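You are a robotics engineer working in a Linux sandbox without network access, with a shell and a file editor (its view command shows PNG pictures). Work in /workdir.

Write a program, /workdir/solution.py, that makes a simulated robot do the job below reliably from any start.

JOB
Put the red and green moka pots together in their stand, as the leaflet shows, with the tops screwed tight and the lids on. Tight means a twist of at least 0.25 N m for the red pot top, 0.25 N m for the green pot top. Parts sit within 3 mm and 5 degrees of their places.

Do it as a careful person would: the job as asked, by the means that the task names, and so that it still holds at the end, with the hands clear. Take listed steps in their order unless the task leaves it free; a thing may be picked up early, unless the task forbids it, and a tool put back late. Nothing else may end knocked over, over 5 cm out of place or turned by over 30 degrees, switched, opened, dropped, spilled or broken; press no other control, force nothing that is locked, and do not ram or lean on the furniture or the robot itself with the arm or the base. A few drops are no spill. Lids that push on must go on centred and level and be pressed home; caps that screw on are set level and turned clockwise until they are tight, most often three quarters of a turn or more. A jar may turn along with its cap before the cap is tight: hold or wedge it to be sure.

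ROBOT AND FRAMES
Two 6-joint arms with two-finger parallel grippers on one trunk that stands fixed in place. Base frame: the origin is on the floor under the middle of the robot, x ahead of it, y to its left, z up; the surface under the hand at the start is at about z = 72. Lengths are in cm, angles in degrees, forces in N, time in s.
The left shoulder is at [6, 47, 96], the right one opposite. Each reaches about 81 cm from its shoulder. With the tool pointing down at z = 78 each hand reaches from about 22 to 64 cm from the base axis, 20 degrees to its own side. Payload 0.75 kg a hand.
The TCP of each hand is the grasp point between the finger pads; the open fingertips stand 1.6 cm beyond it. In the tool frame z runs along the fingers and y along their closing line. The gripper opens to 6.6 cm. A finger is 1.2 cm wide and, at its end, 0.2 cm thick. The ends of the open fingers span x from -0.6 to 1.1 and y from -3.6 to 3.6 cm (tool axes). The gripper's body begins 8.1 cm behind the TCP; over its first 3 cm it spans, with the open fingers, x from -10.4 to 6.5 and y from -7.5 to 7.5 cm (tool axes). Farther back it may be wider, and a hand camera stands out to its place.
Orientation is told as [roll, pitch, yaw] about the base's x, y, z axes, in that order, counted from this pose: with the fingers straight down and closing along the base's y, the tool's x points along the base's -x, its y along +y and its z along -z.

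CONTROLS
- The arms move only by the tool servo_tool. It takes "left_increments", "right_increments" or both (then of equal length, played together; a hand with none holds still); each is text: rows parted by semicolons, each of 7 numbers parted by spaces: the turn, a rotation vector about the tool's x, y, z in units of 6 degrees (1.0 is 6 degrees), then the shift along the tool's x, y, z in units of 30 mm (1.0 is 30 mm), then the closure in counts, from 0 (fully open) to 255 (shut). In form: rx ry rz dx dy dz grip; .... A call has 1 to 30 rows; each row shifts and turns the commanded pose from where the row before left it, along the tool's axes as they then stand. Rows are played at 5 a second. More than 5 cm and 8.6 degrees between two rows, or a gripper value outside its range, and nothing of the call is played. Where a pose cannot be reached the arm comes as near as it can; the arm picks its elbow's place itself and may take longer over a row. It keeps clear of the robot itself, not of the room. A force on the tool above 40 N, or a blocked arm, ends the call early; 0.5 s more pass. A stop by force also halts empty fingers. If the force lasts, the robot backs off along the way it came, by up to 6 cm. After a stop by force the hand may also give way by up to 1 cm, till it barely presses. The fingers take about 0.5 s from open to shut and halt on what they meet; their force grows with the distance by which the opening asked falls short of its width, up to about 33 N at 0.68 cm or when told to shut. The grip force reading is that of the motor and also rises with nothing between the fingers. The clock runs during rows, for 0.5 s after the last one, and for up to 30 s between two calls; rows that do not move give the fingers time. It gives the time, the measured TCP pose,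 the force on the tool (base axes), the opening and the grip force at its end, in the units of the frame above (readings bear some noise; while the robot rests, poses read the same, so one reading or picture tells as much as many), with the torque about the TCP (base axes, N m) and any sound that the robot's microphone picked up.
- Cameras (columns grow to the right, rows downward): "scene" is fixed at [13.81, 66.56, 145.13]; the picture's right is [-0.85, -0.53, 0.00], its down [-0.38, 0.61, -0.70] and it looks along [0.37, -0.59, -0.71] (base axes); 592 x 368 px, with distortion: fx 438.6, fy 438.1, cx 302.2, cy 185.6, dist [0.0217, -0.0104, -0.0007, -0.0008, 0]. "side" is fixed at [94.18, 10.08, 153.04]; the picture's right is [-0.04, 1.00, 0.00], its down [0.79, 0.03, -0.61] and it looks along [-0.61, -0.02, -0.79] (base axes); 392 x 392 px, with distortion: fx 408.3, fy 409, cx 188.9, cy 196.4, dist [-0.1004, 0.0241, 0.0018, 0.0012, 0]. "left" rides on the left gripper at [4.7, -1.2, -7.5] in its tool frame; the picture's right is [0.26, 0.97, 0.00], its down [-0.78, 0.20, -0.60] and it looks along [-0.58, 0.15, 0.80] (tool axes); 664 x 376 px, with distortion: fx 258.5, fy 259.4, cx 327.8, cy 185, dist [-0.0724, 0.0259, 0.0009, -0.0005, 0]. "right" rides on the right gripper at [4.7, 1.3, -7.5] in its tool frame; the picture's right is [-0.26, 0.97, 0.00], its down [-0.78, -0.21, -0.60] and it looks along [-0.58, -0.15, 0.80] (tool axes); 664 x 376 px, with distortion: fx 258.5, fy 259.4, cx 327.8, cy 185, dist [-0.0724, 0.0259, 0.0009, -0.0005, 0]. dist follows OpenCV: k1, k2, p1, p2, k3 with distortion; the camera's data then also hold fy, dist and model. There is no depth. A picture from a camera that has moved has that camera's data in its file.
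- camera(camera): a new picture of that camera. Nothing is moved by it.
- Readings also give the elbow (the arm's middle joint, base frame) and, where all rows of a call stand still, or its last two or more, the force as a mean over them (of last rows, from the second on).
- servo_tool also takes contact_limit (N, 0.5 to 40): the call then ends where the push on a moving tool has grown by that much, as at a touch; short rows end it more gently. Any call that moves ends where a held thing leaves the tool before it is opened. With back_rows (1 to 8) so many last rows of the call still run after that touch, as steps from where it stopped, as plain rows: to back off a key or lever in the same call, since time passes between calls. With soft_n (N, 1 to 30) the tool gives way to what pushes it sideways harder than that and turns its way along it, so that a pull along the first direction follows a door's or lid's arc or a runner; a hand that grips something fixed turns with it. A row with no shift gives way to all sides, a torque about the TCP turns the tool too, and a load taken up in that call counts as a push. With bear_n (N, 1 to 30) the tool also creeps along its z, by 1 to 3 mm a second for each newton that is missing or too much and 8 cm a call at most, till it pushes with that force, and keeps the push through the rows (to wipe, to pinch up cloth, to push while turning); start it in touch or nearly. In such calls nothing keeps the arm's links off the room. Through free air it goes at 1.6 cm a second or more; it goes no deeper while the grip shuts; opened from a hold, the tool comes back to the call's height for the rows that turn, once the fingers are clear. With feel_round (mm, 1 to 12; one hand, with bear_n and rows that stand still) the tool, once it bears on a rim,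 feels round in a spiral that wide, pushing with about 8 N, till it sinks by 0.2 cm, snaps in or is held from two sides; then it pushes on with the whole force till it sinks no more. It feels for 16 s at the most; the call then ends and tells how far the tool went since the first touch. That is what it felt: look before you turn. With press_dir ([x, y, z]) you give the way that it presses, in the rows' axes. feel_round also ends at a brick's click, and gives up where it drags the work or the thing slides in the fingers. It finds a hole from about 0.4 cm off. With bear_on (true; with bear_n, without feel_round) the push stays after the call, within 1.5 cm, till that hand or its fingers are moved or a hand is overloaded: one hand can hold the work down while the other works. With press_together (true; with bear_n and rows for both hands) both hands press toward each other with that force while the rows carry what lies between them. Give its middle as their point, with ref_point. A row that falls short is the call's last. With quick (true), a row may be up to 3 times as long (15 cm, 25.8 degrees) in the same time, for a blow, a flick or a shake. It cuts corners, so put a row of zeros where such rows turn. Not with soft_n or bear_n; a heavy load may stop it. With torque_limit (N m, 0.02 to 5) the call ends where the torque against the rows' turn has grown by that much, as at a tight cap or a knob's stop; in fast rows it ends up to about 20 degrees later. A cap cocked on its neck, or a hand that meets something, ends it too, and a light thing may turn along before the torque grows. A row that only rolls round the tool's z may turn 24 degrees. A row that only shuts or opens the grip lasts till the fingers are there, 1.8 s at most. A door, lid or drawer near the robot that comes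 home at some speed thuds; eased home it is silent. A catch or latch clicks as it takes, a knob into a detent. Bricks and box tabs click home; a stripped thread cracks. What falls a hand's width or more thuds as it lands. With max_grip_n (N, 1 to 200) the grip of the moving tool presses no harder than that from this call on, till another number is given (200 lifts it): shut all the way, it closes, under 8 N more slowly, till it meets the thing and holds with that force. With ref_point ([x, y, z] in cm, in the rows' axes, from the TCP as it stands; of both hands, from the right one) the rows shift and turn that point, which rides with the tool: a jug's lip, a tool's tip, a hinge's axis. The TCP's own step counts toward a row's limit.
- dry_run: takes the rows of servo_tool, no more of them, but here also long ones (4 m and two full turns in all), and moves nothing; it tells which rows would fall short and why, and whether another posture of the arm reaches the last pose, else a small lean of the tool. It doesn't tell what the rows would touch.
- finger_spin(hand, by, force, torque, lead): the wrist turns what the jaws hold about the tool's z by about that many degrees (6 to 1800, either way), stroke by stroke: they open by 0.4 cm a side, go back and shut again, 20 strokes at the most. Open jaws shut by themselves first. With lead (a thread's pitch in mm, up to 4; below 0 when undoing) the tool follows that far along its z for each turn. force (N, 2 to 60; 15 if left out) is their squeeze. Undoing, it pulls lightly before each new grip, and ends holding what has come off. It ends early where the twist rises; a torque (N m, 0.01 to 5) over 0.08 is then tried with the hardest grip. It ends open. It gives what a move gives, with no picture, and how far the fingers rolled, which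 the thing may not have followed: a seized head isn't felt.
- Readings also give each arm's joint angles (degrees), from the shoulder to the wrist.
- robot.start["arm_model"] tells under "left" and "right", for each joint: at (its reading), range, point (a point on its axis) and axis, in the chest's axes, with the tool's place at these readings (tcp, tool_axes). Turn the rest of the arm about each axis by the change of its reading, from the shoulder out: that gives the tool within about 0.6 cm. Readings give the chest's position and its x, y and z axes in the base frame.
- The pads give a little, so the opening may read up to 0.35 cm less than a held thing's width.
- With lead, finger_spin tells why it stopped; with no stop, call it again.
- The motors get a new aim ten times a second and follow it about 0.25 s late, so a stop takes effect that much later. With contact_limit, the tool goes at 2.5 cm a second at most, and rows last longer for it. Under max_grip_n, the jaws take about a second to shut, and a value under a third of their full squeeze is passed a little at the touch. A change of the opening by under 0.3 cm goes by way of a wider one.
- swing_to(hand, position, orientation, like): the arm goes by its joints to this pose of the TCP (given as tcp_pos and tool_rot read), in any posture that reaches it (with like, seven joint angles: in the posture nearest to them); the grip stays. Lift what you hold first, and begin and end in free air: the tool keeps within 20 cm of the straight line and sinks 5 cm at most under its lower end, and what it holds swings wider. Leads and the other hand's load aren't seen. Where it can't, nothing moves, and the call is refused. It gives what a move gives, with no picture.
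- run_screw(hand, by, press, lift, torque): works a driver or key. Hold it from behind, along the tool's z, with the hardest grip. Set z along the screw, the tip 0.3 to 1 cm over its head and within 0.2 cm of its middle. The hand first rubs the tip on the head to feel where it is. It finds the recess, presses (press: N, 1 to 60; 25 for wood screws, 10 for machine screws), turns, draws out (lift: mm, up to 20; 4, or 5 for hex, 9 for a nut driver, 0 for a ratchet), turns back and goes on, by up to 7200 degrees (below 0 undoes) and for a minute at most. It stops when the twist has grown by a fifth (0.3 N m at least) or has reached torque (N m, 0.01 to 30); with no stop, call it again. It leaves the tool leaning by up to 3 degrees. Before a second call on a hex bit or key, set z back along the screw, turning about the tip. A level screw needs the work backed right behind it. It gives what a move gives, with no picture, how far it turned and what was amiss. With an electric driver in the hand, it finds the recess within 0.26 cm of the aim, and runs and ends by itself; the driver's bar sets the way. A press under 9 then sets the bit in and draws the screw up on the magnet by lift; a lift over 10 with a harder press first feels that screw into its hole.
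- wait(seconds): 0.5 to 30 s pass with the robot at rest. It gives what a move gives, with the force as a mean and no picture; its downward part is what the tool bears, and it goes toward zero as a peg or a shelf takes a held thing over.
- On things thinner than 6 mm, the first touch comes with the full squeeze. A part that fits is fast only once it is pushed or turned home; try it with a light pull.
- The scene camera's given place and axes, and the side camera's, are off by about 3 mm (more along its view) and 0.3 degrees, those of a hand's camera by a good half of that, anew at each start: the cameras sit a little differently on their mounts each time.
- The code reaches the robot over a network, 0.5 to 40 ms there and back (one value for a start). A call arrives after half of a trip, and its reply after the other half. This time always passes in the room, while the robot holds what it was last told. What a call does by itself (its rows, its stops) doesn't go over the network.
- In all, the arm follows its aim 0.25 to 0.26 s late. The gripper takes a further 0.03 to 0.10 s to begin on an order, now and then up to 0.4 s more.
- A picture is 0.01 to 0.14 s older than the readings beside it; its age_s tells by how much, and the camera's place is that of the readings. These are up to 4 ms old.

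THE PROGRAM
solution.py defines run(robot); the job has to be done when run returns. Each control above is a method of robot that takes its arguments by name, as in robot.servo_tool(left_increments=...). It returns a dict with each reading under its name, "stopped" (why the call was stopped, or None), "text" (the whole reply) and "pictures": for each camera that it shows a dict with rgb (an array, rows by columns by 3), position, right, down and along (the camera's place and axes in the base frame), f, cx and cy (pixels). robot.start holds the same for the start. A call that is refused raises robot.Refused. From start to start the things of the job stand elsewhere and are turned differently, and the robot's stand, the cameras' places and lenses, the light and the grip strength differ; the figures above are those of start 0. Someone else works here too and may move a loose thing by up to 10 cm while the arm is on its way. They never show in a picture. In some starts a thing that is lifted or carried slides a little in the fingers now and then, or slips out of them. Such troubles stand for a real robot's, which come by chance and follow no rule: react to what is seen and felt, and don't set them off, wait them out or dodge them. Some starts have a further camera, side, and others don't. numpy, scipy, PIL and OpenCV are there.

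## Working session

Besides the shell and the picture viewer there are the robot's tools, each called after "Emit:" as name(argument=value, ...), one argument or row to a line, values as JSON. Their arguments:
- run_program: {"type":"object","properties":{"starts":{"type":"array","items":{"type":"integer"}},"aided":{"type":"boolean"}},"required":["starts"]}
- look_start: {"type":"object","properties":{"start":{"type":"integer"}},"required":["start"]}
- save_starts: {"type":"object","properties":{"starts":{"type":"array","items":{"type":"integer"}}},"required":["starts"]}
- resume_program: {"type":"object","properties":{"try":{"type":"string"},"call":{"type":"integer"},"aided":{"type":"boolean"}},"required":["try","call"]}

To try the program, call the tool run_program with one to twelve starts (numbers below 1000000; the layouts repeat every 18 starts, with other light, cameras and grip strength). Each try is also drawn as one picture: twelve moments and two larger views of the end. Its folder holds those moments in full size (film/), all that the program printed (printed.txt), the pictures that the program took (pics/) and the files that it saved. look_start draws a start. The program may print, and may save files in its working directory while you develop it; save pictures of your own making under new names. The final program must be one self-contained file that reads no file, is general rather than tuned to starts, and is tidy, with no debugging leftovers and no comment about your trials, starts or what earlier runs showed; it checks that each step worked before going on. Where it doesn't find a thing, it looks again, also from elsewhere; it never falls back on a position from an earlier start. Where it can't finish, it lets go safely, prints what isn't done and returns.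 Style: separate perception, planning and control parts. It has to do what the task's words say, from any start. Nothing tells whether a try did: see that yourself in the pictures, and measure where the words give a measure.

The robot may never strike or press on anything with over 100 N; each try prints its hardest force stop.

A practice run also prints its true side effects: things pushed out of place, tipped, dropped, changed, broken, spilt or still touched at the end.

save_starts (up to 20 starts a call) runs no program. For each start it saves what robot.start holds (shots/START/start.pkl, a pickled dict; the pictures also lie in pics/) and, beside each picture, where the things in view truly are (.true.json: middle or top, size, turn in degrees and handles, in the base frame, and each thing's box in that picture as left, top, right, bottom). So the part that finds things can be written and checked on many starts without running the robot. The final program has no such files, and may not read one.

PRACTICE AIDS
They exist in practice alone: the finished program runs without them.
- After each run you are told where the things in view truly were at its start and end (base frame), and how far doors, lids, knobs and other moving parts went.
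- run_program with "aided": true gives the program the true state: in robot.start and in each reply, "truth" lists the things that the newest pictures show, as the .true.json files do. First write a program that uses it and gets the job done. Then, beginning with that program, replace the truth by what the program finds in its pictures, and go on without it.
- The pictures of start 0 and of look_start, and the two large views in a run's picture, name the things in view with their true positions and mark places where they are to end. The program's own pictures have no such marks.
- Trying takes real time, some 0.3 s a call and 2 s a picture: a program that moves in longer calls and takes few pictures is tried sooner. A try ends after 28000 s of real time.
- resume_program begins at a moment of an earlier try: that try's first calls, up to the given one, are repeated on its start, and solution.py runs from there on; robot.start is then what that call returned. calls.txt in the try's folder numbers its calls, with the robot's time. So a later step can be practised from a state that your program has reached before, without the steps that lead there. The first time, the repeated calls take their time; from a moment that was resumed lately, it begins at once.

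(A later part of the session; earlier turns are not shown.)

```bash
cd /workdir; cat runs/012*/printed.txt | cut -c1-220 | head -80; sed -n 20,50p runs/012*/trace.txt | cut -c1-200
```

```text
  stand [44.62  9.4  73.08] -89.39 sup 0.80 seen 0.65 [44.9, 9.1, 74.4] -90.0
  ring boiler pre [33.02 22.96 73.17] tilt [-0.1  -0.01] sup 0.72 seen 1.00
grip boiler left -0.06 # 31 p [32.96 22.95 78.03] rpy [ -0.1  -0.1 -39.6] F [-3.2, 2.0, 5.3] M [-0.21, -0.11, -0.03] w 5.88 20.3 
  ring boiler gripped [32.98 23.   73.18] tilt [ 0.   -0.09] sup 0.72 seen 0.82
  local [0.03 0.06 4.85]
  ring boiler held [44.6  15.08 77.66] tilt [0.04 0.01] sup 0.74 seen 0.83
  local [0.02 0.09 4.86]
  stand [44.56  9.39 73.1 ] -89.55 sup 0.66 seen 0.30 [44.9, 9.1, 74.4] -90.0
boiler left 0.62 calls 24 err [-0.14  0.04] # 64 p [44.65 15.28 79.46] rpy [  0.1  -0.2 -29.9] F [3.8, -2.1, 8.2] M [0.11, 0.28, -0.01] w 5.85 18.5 
risen # 66 p [44.34 15.51 84.66] rpy [  0.2   0.1 -30. ] F [-1.3, 0.9, -5.4] M [-0.13, -0.17, 0.03] w 6.6 0.1 
  ring boiler placed [44.72 15.31 74.67] tilt [-0.06  0.02] sup 0.81 seen 1.00
   truth large boiler [45.0, 15.0, 77.8] yaw -80.0 tilt 0 [74.7, 80.9]
   truth pot stand [44.9, 9.1, 74.4] yaw -90.0 tilt 0 [73.2, 75.6]
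  ring funnel pre [57.36 33.25 73.13] tilt [-0.02  0.02] sup 0.86 seen 1.00
grip funnel left -0.05 # 96 p [57.39 33.25 79.39] rpy [ -0.   -0.1 -14.8] F [3.5, -0.8, 5.3] M [0.04, 0.1, 0.01] w 4.64 10.1 
  ring funnel gripped [57.35 33.29 73.13] tilt [ 0.   -0.02] sup 0.81 seen 0.80
  local [0.07 0.03 6.26]
  ring funnel held [44.86 15.12 81.94] tilt [-0.04  0.02] sup 0.75 seen 0.78
  local [0.08 0.06 6.23]
funnel left 0.06 calls 24 err [-0.02 -0.02] # 127 p [44.76 15.24 82.7 ] rpy [  0.   -0.1 -30. ] F [2.3, -1.7, 2.9] M [0.19, 0.15, -0.06] w 4.64 9.4 
risen # 129 p [44.5  15.43 84.93] rpy [  0.    0.1 -29.8] F [-2.3, 1.4, -6.1] M [-0.14, -0.15, 0.01] w 6.55 0.0 
  ring funnel placed [44.77 15.3  75.67] tilt [-0.07  0.02] sup 0.62 seen 1.00
   truth large filled funnel [45.0, 15.0, 78.4] yaw -180.0 tilt 0 [75.7, 81.0]
   truth large boiler [45.0, 15.0, 77.8] yaw -80.0 tilt 0 [74.7, 80.9]
  ring gasket pre [33.15  4.81 73.13] tilt [-0.05  0.02] sup 0.88 seen 1.00
grip gasket left 0.04 # 171 p [33.07  4.76 74.91] rpy [ -0.1  -0.  -60. ] F [1.3, -1.0, 4.7] M [0.12, 0.17, -0.05] w 5.23 9.9 
  ring gasket gripped [33.13  4.8  73.11] tilt [ 0.07 -0.13] sup 0.89 seen 0.85
  local [0.01 0.07 1.81]
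  ring gasket held [44.74 14.93 83.19] tilt [0.05 0.03] sup 0.69 seen 0.85
  local [-0.03  0.04  1.8 ]
gasket left 0.69 calls 14 err [-0.04  0.02] # 192 p [44.76 15.27 82.29] rpy [ -0.1  -0.2 -30.4] F [0.7, -1.0, 11.7] M [0.27, 0.21, 0.03] w 5.23 9.6 
risen # 194 p [44.67 15.38 84.83] rpy [ -0.1  -0.2 -29.9] F [-0.9, 0.9, -6.1] M [-0.12, -0.14, 0.01] w 6.58 0.1 
  ring gasket placed [44.75 15.34 80.6 ] tilt [ 0.73 -0.23] sup 0.74 seen 1.00
   truth large gasket [45.0, 15.0, 81.0] yaw -60.0 tilt 0 [80.6, 81.4]
   truth large boiler [45.0, 15.0, 77.8] yaw -80.0 tilt 0 [74.7, 80.9]
  ring plate pre [55.48 23.56 73.76] tilt [0.05 0.  ] sup 0.66 seen 1.00
grip plate left 0.06 # 235 p [55.33 23.61 75.64] rpy [  0.1   0.3 -25.2] F [0.2, 0.3, 2.6] M [0.13, 0.16, -0.07] w 1.09 16.0 
  ring plate gripped [55.53 23.57 73.75] tilt [-0.  0.] sup 0.83 seen 0.43
  local [-0.2   0.05  1.88]
  ring plate held [44.84 15.09 83.7 ] tilt [ 0.03 -0.01] sup 0.70 seen 0.47
  local [-0.15  0.01  1.9 ]
plate left 0.78 calls 20 err [-0.08  0.08] # 262 p [44.69 15.33 82.99] rpy [ -0.2  -0.3 -29.9] F [2.0, -1.3, 8.6] M [-0.17, -0.1, 0.0] w 1.09 16.4 
risen # 264 p [44.3  15.65 84.75] rpy [ -0.2   0.3 -29.8] F [0.0, 0.6, -6.5] M [-0.07, -0.21, -0.06] w 6.55 0.2 
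  ring plate placed [44.74 15.33 81.24] tilt [-1.65  2.05] sup 0.79 seen 1.00
   truth large filter plate [45.1, 15.0, 81.8] yaw -94.0 tilt 0 [81.2, 82.4]
   truth large gasket [45.0, 15.0, 81.0] yaw -60.0 tilt 0 [80.6, 81.4]
   truth large boiler [44.9, 15.0, 77.8] yaw -80.0 tilt 0 [74.7, 80.9]
  ring top pre [43.9  30.4  73.14] tilt [0.02 0.05] sup 0.88 seen 1.00
grip top left -0.10 # 287 p [43.83 30.4  79.6 ] rpy [ 0.1  0.1 -0. ] F [0.4, -0.2, 7.6] M [0.33, 0.12, -0.02] w 6.1 33.4 
  ring top gripped [43.88 30.44 73.13] tilt [0.02 0.04] sup 0.78 seen 0.68
  local [-0.06  0.03  6.47]
  ring top held [44.89 15.08 84.1 ] tilt [-0.02 -0.07] sup 0.64 seen 0.68
  local [-0.07  0.03  6.45]
top over # 292 p [44.91 15.07 90.54] rpy [-0.   0.5 90. ] F [2.4, -2.7, 3.1] M [0.08, 0.18, 0.03] w 6.1 33.1 
array([44.75, 15.34, 80.6 ]) array([-0.07,  0.03,  6.45]) 81.30000000000001
22 servo_tool left rows 1 {} p [33.32, 22.43, 79.36] rot [-1.1, -1.9, -40.0] F [-0.6, -0.7, 3.4] M [0.15, 0.08, -0.06] w 6.6 0.2 []
23 servo_tool left rows 1 {} p [33.28, 22.47, 79.33] rot [-1.1, -1.7, -40.0] F [-2.4, 1.1, 1.9] M [-0.08, -0.12, 0.01] w 6.6 0.1 []
24 servo_tool left rows 1 {} p [33.23, 22.53, 79.27] rot [-1.1, -1.5, -40.0] F [-2.9, 2.1, 2.5] M [-0.09, -0.11, 0.02] w 6.6 0.0 []
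25 servo_tool left rows 1 {} p [33.22, 22.51, 79.1] rot [-1.1, -1.4, -40.0] F [-0.2, 0.4, 3.4] M [0.1, 0.13, -0.03] w 6.6 0.1 []
26 servo_tool left rows 1 {} p [33.29, 22.45, 78.94] rot [-1.1, -1.7, -40.0] F [2.0, -2.5, 3.3] M [0.11, 0.18, 0.01] w 6.6 0.0 []
27 servo_tool left rows 1 {} p [33.25, 22.49, 78.83] rot [-1.1, -1.7, -40.0] F [3.3, -1.8, 3.9] M [0.13, 0.14, -0.04] w 6.6 0.0 []
28 servo_tool left rows 1 {} p [33.22, 22.51, 78.65] rot [-1.1, -1.7, -40.0] F [2.4, -1.7, 4.3] M [0.12, 0.11, -0.03] w 6.6 0.0 []
29 servo_tool left rows 1 {} p [33.13, 22.57, 78.39] rot [-1.1, -1.4, -39.5] F [1.5, -1.5, 3.9] M [0.14, 0.15, 0.02] w 6.6 0.0 []
30 servo_tool left rows 1 {} p [33.13, 22.56, 78.25] rot [-1.2, -1.5, -39.5] F [0.8, -0.1, 3.4] M [0.2, 0.09, -0.02] w 6.6 0.0 []
31 servo_tool left rows 1 {'max_grip_n': 20} p [33.15, 22.51, 78.24] rot [-1.2, -1.7, -39.5] F [-3.2, 2.0, 5.3] M [-0.21, -0.11, -0.03] w 5.88 20.3 []
33 servo_tool left rows 11 {} p [32.61, 22.85, 92.96] rot [-1.8, -1.5, -40.4] F [-1.5, 0.5, -6.9] M [-0.11, -0.13, 0.03] w 5.88 19.4 []
34 servo_tool left rows 6 {} p [44.19, 14.93, 93.22] rot [-2.1, -1.2, -31.3] F [-10.6, 7.1, -3.5] M [-0.02, -0.17, -0.05] w 5.88 19.5 []
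35 servo_tool left rows 13 {} p [44.71, 14.52, 82.8] rot [-2.2, -1.8, -30.6] F [2.8, -1.1, 2.6] M [0.16, 0.14, -0.09] w 5.89 19.2 []
38 servo_tool left rows 1 {} p [44.68, 14.69, 82.71] rot [-1.8, -1.5, -30.6] F [1.1, -0.7, 1.6] M [-0.03, -0.09, 0.01] w 5.89 19.9 []
39 servo_tool left rows 1 {} p [44.65, 14.69, 82.68] rot [-1.9, -1.5, -30.7] F [1.1, -1.9, 1.8] M [0.05, 0.02, 0.01] w 5.89 19.8 []
40 servo_tool left rows 1 {} p [44.72, 14.76, 82.62] rot [-1.9, -1.4, -30.5] F [-0.5, 0.4, 1.1] M [0.06, -0.11, -0.04] w 5.89 19.6 []
41 servo_tool left rows 1 {} p [44.71, 14.79, 82.53] rot [-1.9, -1.4, -30.4] F [2.4, -2.2, 2.8] M [0.18, 0.1, -0.03] w 5.89 19.7 []
42 servo_tool left rows 1 {} p [44.74, 14.8, 82.24] rot [-1.9, -1.4, -30.4] F [2.4, -2.7, 2.0] M [0.18, 0.11, -0.07] w 5.89 19.4 []
43 servo_tool left rows 1 {} p [44.73, 14.8, 81.98] rot [-1.9, -1.4, -30.4] F [2.9, -2.2, 2.5] M [0.21, 0.12, -0.06] w 5.89 19.7 []
44 servo_tool left rows 1 {} p [44.7, 14.83, 81.81] rot [-1.9, -1.4, -30.4] F [2.8, -3.3, 2.4] M [0.19, 0.11, -0.04] w 5.89 19.5 []
45 servo_tool left rows 1 {} p [44.67, 14.86, 81.52] rot [-1.9, -1.3, -30.4] F [2.2, -2.3, 3.2] M [0.17, 0.13, -0.02] w 5.89 19.6 []
46 servo_tool left rows 1 {} p [44.68, 14.91, 81.18] rot [-1.8, -1.2, -30.3] F [0.0, -0.7, 2.9] M [0.09, 0.21, 0.01] w 5.89 19.7 []
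47 servo_tool left rows 1 {} p [44.7, 14.94, 81.13] rot [-1.6, -1.2, -30.3] F [-1.2, 1.5, 0.5] M [-0.01, 0.07, 0.04] w 5.89 19.6 []
48 servo_tool left rows 1 {} p [44.66, 14.93, 81.08] rot [-1.6, -1.1, -30.3] F [-4.3, 4.0, 0.0] M [-0.12, -0.09, 0.04] w 5.89 19.5 []
49 servo_tool left rows 1 {} p [44.56, 14.91, 80.97] rot [-1.6, -0.9, -30.3] F [-8.2, 7.4, 0.3] M [-0.18, -0.11, 0.0] w 5.89 19.6 []
50 servo_tool left rows 1 {} p [44.69, 14.81, 80.84] rot [-1.7, -1.3, -30.3] F [-2.9, 2.4, 2.0] M [0.1, 0.13, -0.06] w 5.89 19.3 []
51 servo_tool left rows 1 {} p [44.74, 14.73, 80.73] rot [-1.7, -1.5, -30.3] F [-1.7, 1.3, 2.9] M [0.15, 0.19, -0.04] w 5.89 19.7 []
52 servo_tool left rows 1 {} p [44.83, 14.67, 80.61] rot [-1.7, -1.8, -30.3] F [1.6, -1.2, 1.5] M [0.17, 0.16, 0.0] w 5.89 20.0 []
53 servo_tool left rows 1 {} p [44.76, 14.67, 80.55] rot [-1.7, -1.7, -30.7] F [2.5, -1.8, 2.1] M [0.13, 0.08, 0.0] w 5.89 19.2 []
54 servo_tool left rows 1 {} p [44.61, 14.8, 80.33] rot [-1.7, -1.1, -30.3] F [-3.6, 2.2, 0.2] M [-0.13, -0.13, -0.01] w 5.89 19.2 []
55 servo_tool left rows 1 {} p [44.6, 14.8, 80.32] rot [-1.7, -1.1, -30.3] F [-3.8, 3.2, 1.5] M [-0.12, -0.11, 0.0] w 5.89 19.8 []
```

```bash
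cd /workdir; cat > /tmp/t.py <<'E'
import re,numpy as np,sys
out=[]
for l in open(sys.argv[1]):
    m=re.search(r'^(\d+) .*rows (\d+) .* p (\[.*?\]) rot (\[.*?\]) F (\[.*?\]) M (\[.*?\])',l)
    if not m: continue
    p,F,M=(np.array(eval(m.group(i))) for i in(3,5,6));r=p-[6,47,96];d=np.hypot(*r[:2]);ax=np.array([r[1],-r[0],0])/d
    out.append('%s:%.1f/%.1f/%.1f'%(m.group(1),p[2],F[2],(np.cross(r,F)+100*M)@ax/d))
print(' '.join(out))
E
python3 /tmp/t.py runs/012_start0/trace.txt
```

```text
1:100.4/1.8/1.8 2:92.2/-1.5/-2.7 3:84.8/4.3/4.5 5:91.8/-6.3/-6.0 6:92.8/0.6/1.0 7:82.2/3.6/3.9 9:80.7/3.1/3.9 10:80.6/2.6/2.8 11:80.6/3.6/2.5 12:80.6/1.3/-0.4 13:80.6/2.3/0.4 14:80.6/1.8/-1.0 15:80.6/2.0/0.6 16:80.5/2.6/-0.3 17:80.3/3.3/0.1 18:80.0/2.2/-1.5 19:79.8/2.9/-0.4 20:79.6/3.3/0.7 21:79.4/2.4/1.4 22:79.4/3.4/3.0 23:79.3/1.9/1.1 24:79.3/2.5/1.3 25:79.1/3.4/2.8 26:78.9/3.3/4.2 27:78.8/3.9/5.1 28:78.7/4.3/5.2 29:78.4/3.9/4.4 30:78.2/3.4/3.2 31:78.2/5.3/4.1 33:93.0/-6.9/-6.5 34:93.2/-3.5/-3.9 35:82.8/2.6/2.9 38:82.7/1.6/2.1 39:82.7/1.8/2.3 40:82.6/1.1/1.0 41:82.5/2.8/3.3 42:82.2/2.0/2.6 43:82.0/2.5/3.1 44:81.8/2.4/3.2 45:81.5/3.2/3.7 46:81.2/2.9/2.6 47:81.1/0.5/-0.2 48:81.1/0.0/-1.5 49:81.0/0.3/-2.6 50:80.8/2.0/0.5 51:80.7/2.9/1.8 52:80.6/1.5/1.6 53:80.5/2.1/2.8 54:80.3/0.2/-0.7 55:80.3/1.5/0.3 56:80.1/1.5/-0.2 57:80.1/2.2/0.4 58:79.9/1.1/0.2 59:79.9/1.3/0.6 60:79.8/1.5/-0.0 61:79.8/5.9/5.4 62:79.8/7.3/6.8 63:79.8/7.3/7.9 64:79.8/8.2/9.0 65:79.6/2.9/3.5 66:84.9/-5.4/-5.3 68:92.3/-4.8/-4.6 69:91.9/-2.9/-3.7 70:83.4/3.3/3.7 72:82.3/2.9/3.6 73:82.1/1.8/0.1 74:81.9/1.9/-0.4 75:82.0/1.9/-0.8 76:82.0/1.1/-2.0 77:81.9/1.9/-1.5 78:81.8/2.5/1.3 79:81.8/3.3/2.8 80:81.7/2.7/3.7 81:81.7/1.7/-0.4 82:81.5/2.0/-0.4 83:81.5/3.0/2.5 84:81.5/3.0/3.6 85:81.2/3.5/4.5 86:81.2/3.1/4.2 87:80.9/1.5/-1.8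 88:80.7/1.7/1.1 89:80.7/1.7/1.8 90:80.7/2.2/0.9 91:80.5/2.1/0.1 92:80.3/1.7/-0.4 93:80.0/2.5/0.8 94:80.0/2.5/2.7 95:79.8/2.8/3.8 96:79.7/5.3/6.2 98:92.8/-5.5/-5.3 99:93.2/0.8/0.8 100:88.5/3.3/3.3 102:88.3/2.7/3.1 103:88.1/3.5/4.0 104:88.0/3.4/3.7 105:87.8/4.0/4.3 106:87.6/3.8/3.4 107:87.4/3.0/2.8 108:87.1/3.1/2.7 109:87.0/3.1/3.1 110:86.9/2.3/2.5 111:86.7/3.3/3.5 112:86.4/3.8/4.0 113:86.2/3.7/4.0 114:85.9/3.1/3.6 115:85.7/2.6/2.9 116:85.4/2.5/2.6 117:85.2/2.8/3.2 118:85.0/3.5/3.9 119:84.6/2.3/1.3 120:84.5/3.1/3.0 121:84.2/3.4/3.9 122:84.0/3.7/4.3 123:83.7/3.0/3.3 124:83.5/2.7/3.0 125:83.2/3.0/2.8 126:83.1/3.2/3.3 127:83.0/2.9/3.2 128:82.9/2.2/2.6 129:85.2/-6.1/-6.3 131:92.3/-6.0/-5.7 132:92.3/-1.9/-2.8 133:79.1/2.1/3.2 135:77.6/2.3/2.4 136:77.6/2.5/2.3 137:77.4/1.7/-0.4 138:77.4/2.3/1.8 139:77.4/2.5/-0.4 140:77.4/2.7/0.0 141:77.4/1.9/2.9 142:77.4/1.4/1.7 143:77.4/0.7/1.1 144:77.4/1.6/2.1 145:77.3/1.6/3.7 146:77.3/2.4/3.3 147:77.2/3.0/4.1 148:76.8/2.5/1.5 149:76.6/2.2/-1.8 150:76.6/2.1/-2.6 151:76.6/2.7/2.3 152:76.6/2.8/0.6 153:76.5/3.9/4.3 154:76.4/3.0/4.0 155:76.2/3.3/1.1 156:76.2/3.0/2.7 157:76.1/3.6/3.4 158:75.8/3.6/1.5 159:75.8/3.3/0.8 160:75.8/3.2/0.4 161:75.7/1.1/-3.7 162:75.7/2.7/2.2 163:75.7/2.1/2.4 164:75.6/2.0/2.2 165:75.4/1.2/-2.8 166:75.4/3.3/1.1 167:75.4/3.7/1.2 168:75.4/1.9/1.7 169:75.3/2.4/2.1 170:75.2/2.3/-0.4 171:75.2/4.7/5.0 173:93.3/-5.3/-5.0 174:93.2/-3.1/-3.5 175:85.3/4.1/4.2 177:85.0/1.7/2.0 178:85.0/2.1/2.5 179:84.9/2.9/2.7 180:84.8/3.6/4.0 181:84.5/3.8/4.0 182:84.2/3.3/3.6 183:83.9/4.0/4.4 184:83.6/2.5/2.3 185:83.5/2.8/3.3 186:83.5/3.9/3.9 187:83.2/3.9/4.3 188:83.0/3.1/3.9 189:83.0/3.5/3.9 190:82.7/4.1/4.3 191:82.6/5.6/6.1 192:82.6/11.7/11.4 193:82.6/0.7/1.4 194:85.1/-6.1/-6.0 196:92.3/-5.5/-5.3 197:92.1/-3.6/-4.5 198:79.9/2.9/4.2 200:78.5/1.6/0.6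 201:78.4/2.5/2.8 202:78.3/2.0/-1.7 203:78.3/2.2/0.8 204:78.3/1.2/-1.1 205:78.3/1.7/-0.6 206:78.3/2.1/-1.1 207:78.3/1.8/-1.2 208:78.3/1.9/-0.6 209:78.3/1.8/0.0 210:78.1/2.6/-0.1 211:78.1/2.8/3.9 212:78.1/2.1/1.7 213:78.1/3.3/3.9 214:77.9/2.3/3.4 215:77.6/2.2/1.8 216:77.5/1.3/-1.5 217:77.5/2.8/-0.9 218:77.5/1.9/-2.5 219:77.3/2.3/-3.0 220:77.2/2.1/0.2 221:77.0/2.3/-2.6 222:76.8/2.6/-2.4 223:76.7/1.9/4.2 224:76.7/1.4/2.6 225:76.6/1.9/4.6 226:76.6/2.0/1.8 227:76.3/1.5/-4.3 228:76.2/2.7/-2.0 229:76.3/2.2/-2.0 230:76.2/2.0/-0.1 231:76.2/2.2/0.4 232:76.2/1.5/3.4 233:76.2/0.9/1.3 234:76.2/0.4/1.4 235:76.0/2.6/2.3 237:93.1/-5.1/-4.9 238:93.9/1.0/1.3 239:85.9/3.5/3.9 241:85.7/2.0/2.4 242:85.7/1.5/1.4 243:85.6/3.9/4.1 244:85.3/4.5/4.6 245:85.0/3.0/3.5 246:84.8/3.6/4.0 247:84.5/3.5/3.9 248:84.4/4.0/4.6 249:84.1/3.0/3.1 250:84.0/2.9/2.9 251:84.0/0.3/-0.4 252:83.8/0.2/-2.3 253:83.6/1.8/0.1 254:83.6/-0.3/-3.2 255:83.5/1.1/-1.4 256:83.3/2.2/0.8 257:83.3/4.7/4.0 258:83.3/5.0/4.1 259:83.3/6.7/7.1 260:83.3/5.8/6.1 261:83.3/7.6/8.8 262:83.3/8.6/9.6 263:83.3/0.5/0.1 264:85.0/-6.5/-6.2 266:92.2/-5.6/-5.4 267:92.5/-0.2/0.2 268:83.7/3.1/3.2 270:82.4/3.5/4.0 271:82.3/4.5/4.8 272:82.3/3.4/3.6 273:82.3/2.9/2.8 274:82.1/3.3/2.9 275:81.9/3.7/4.3 276:81.7/3.4/4.2 277:81.4/3.6/3.7 278:81.1/3.3/3.3 279:80.9/2.8/3.2 280:80.6/2.1/1.7 281:80.2/3.2/2.1 282:80.2/2.8/3.5 283:80.2/4.1/4.5 284:80.1/2.2/2.5 285:80.1/2.2/3.1 286:79.8/2.3/2.3 287:79.8/7.6/7.2 289:93.9/-8.2/-7.8 290:94.3/-4.9/-4.9 291:90.8/3.1/3.1
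```

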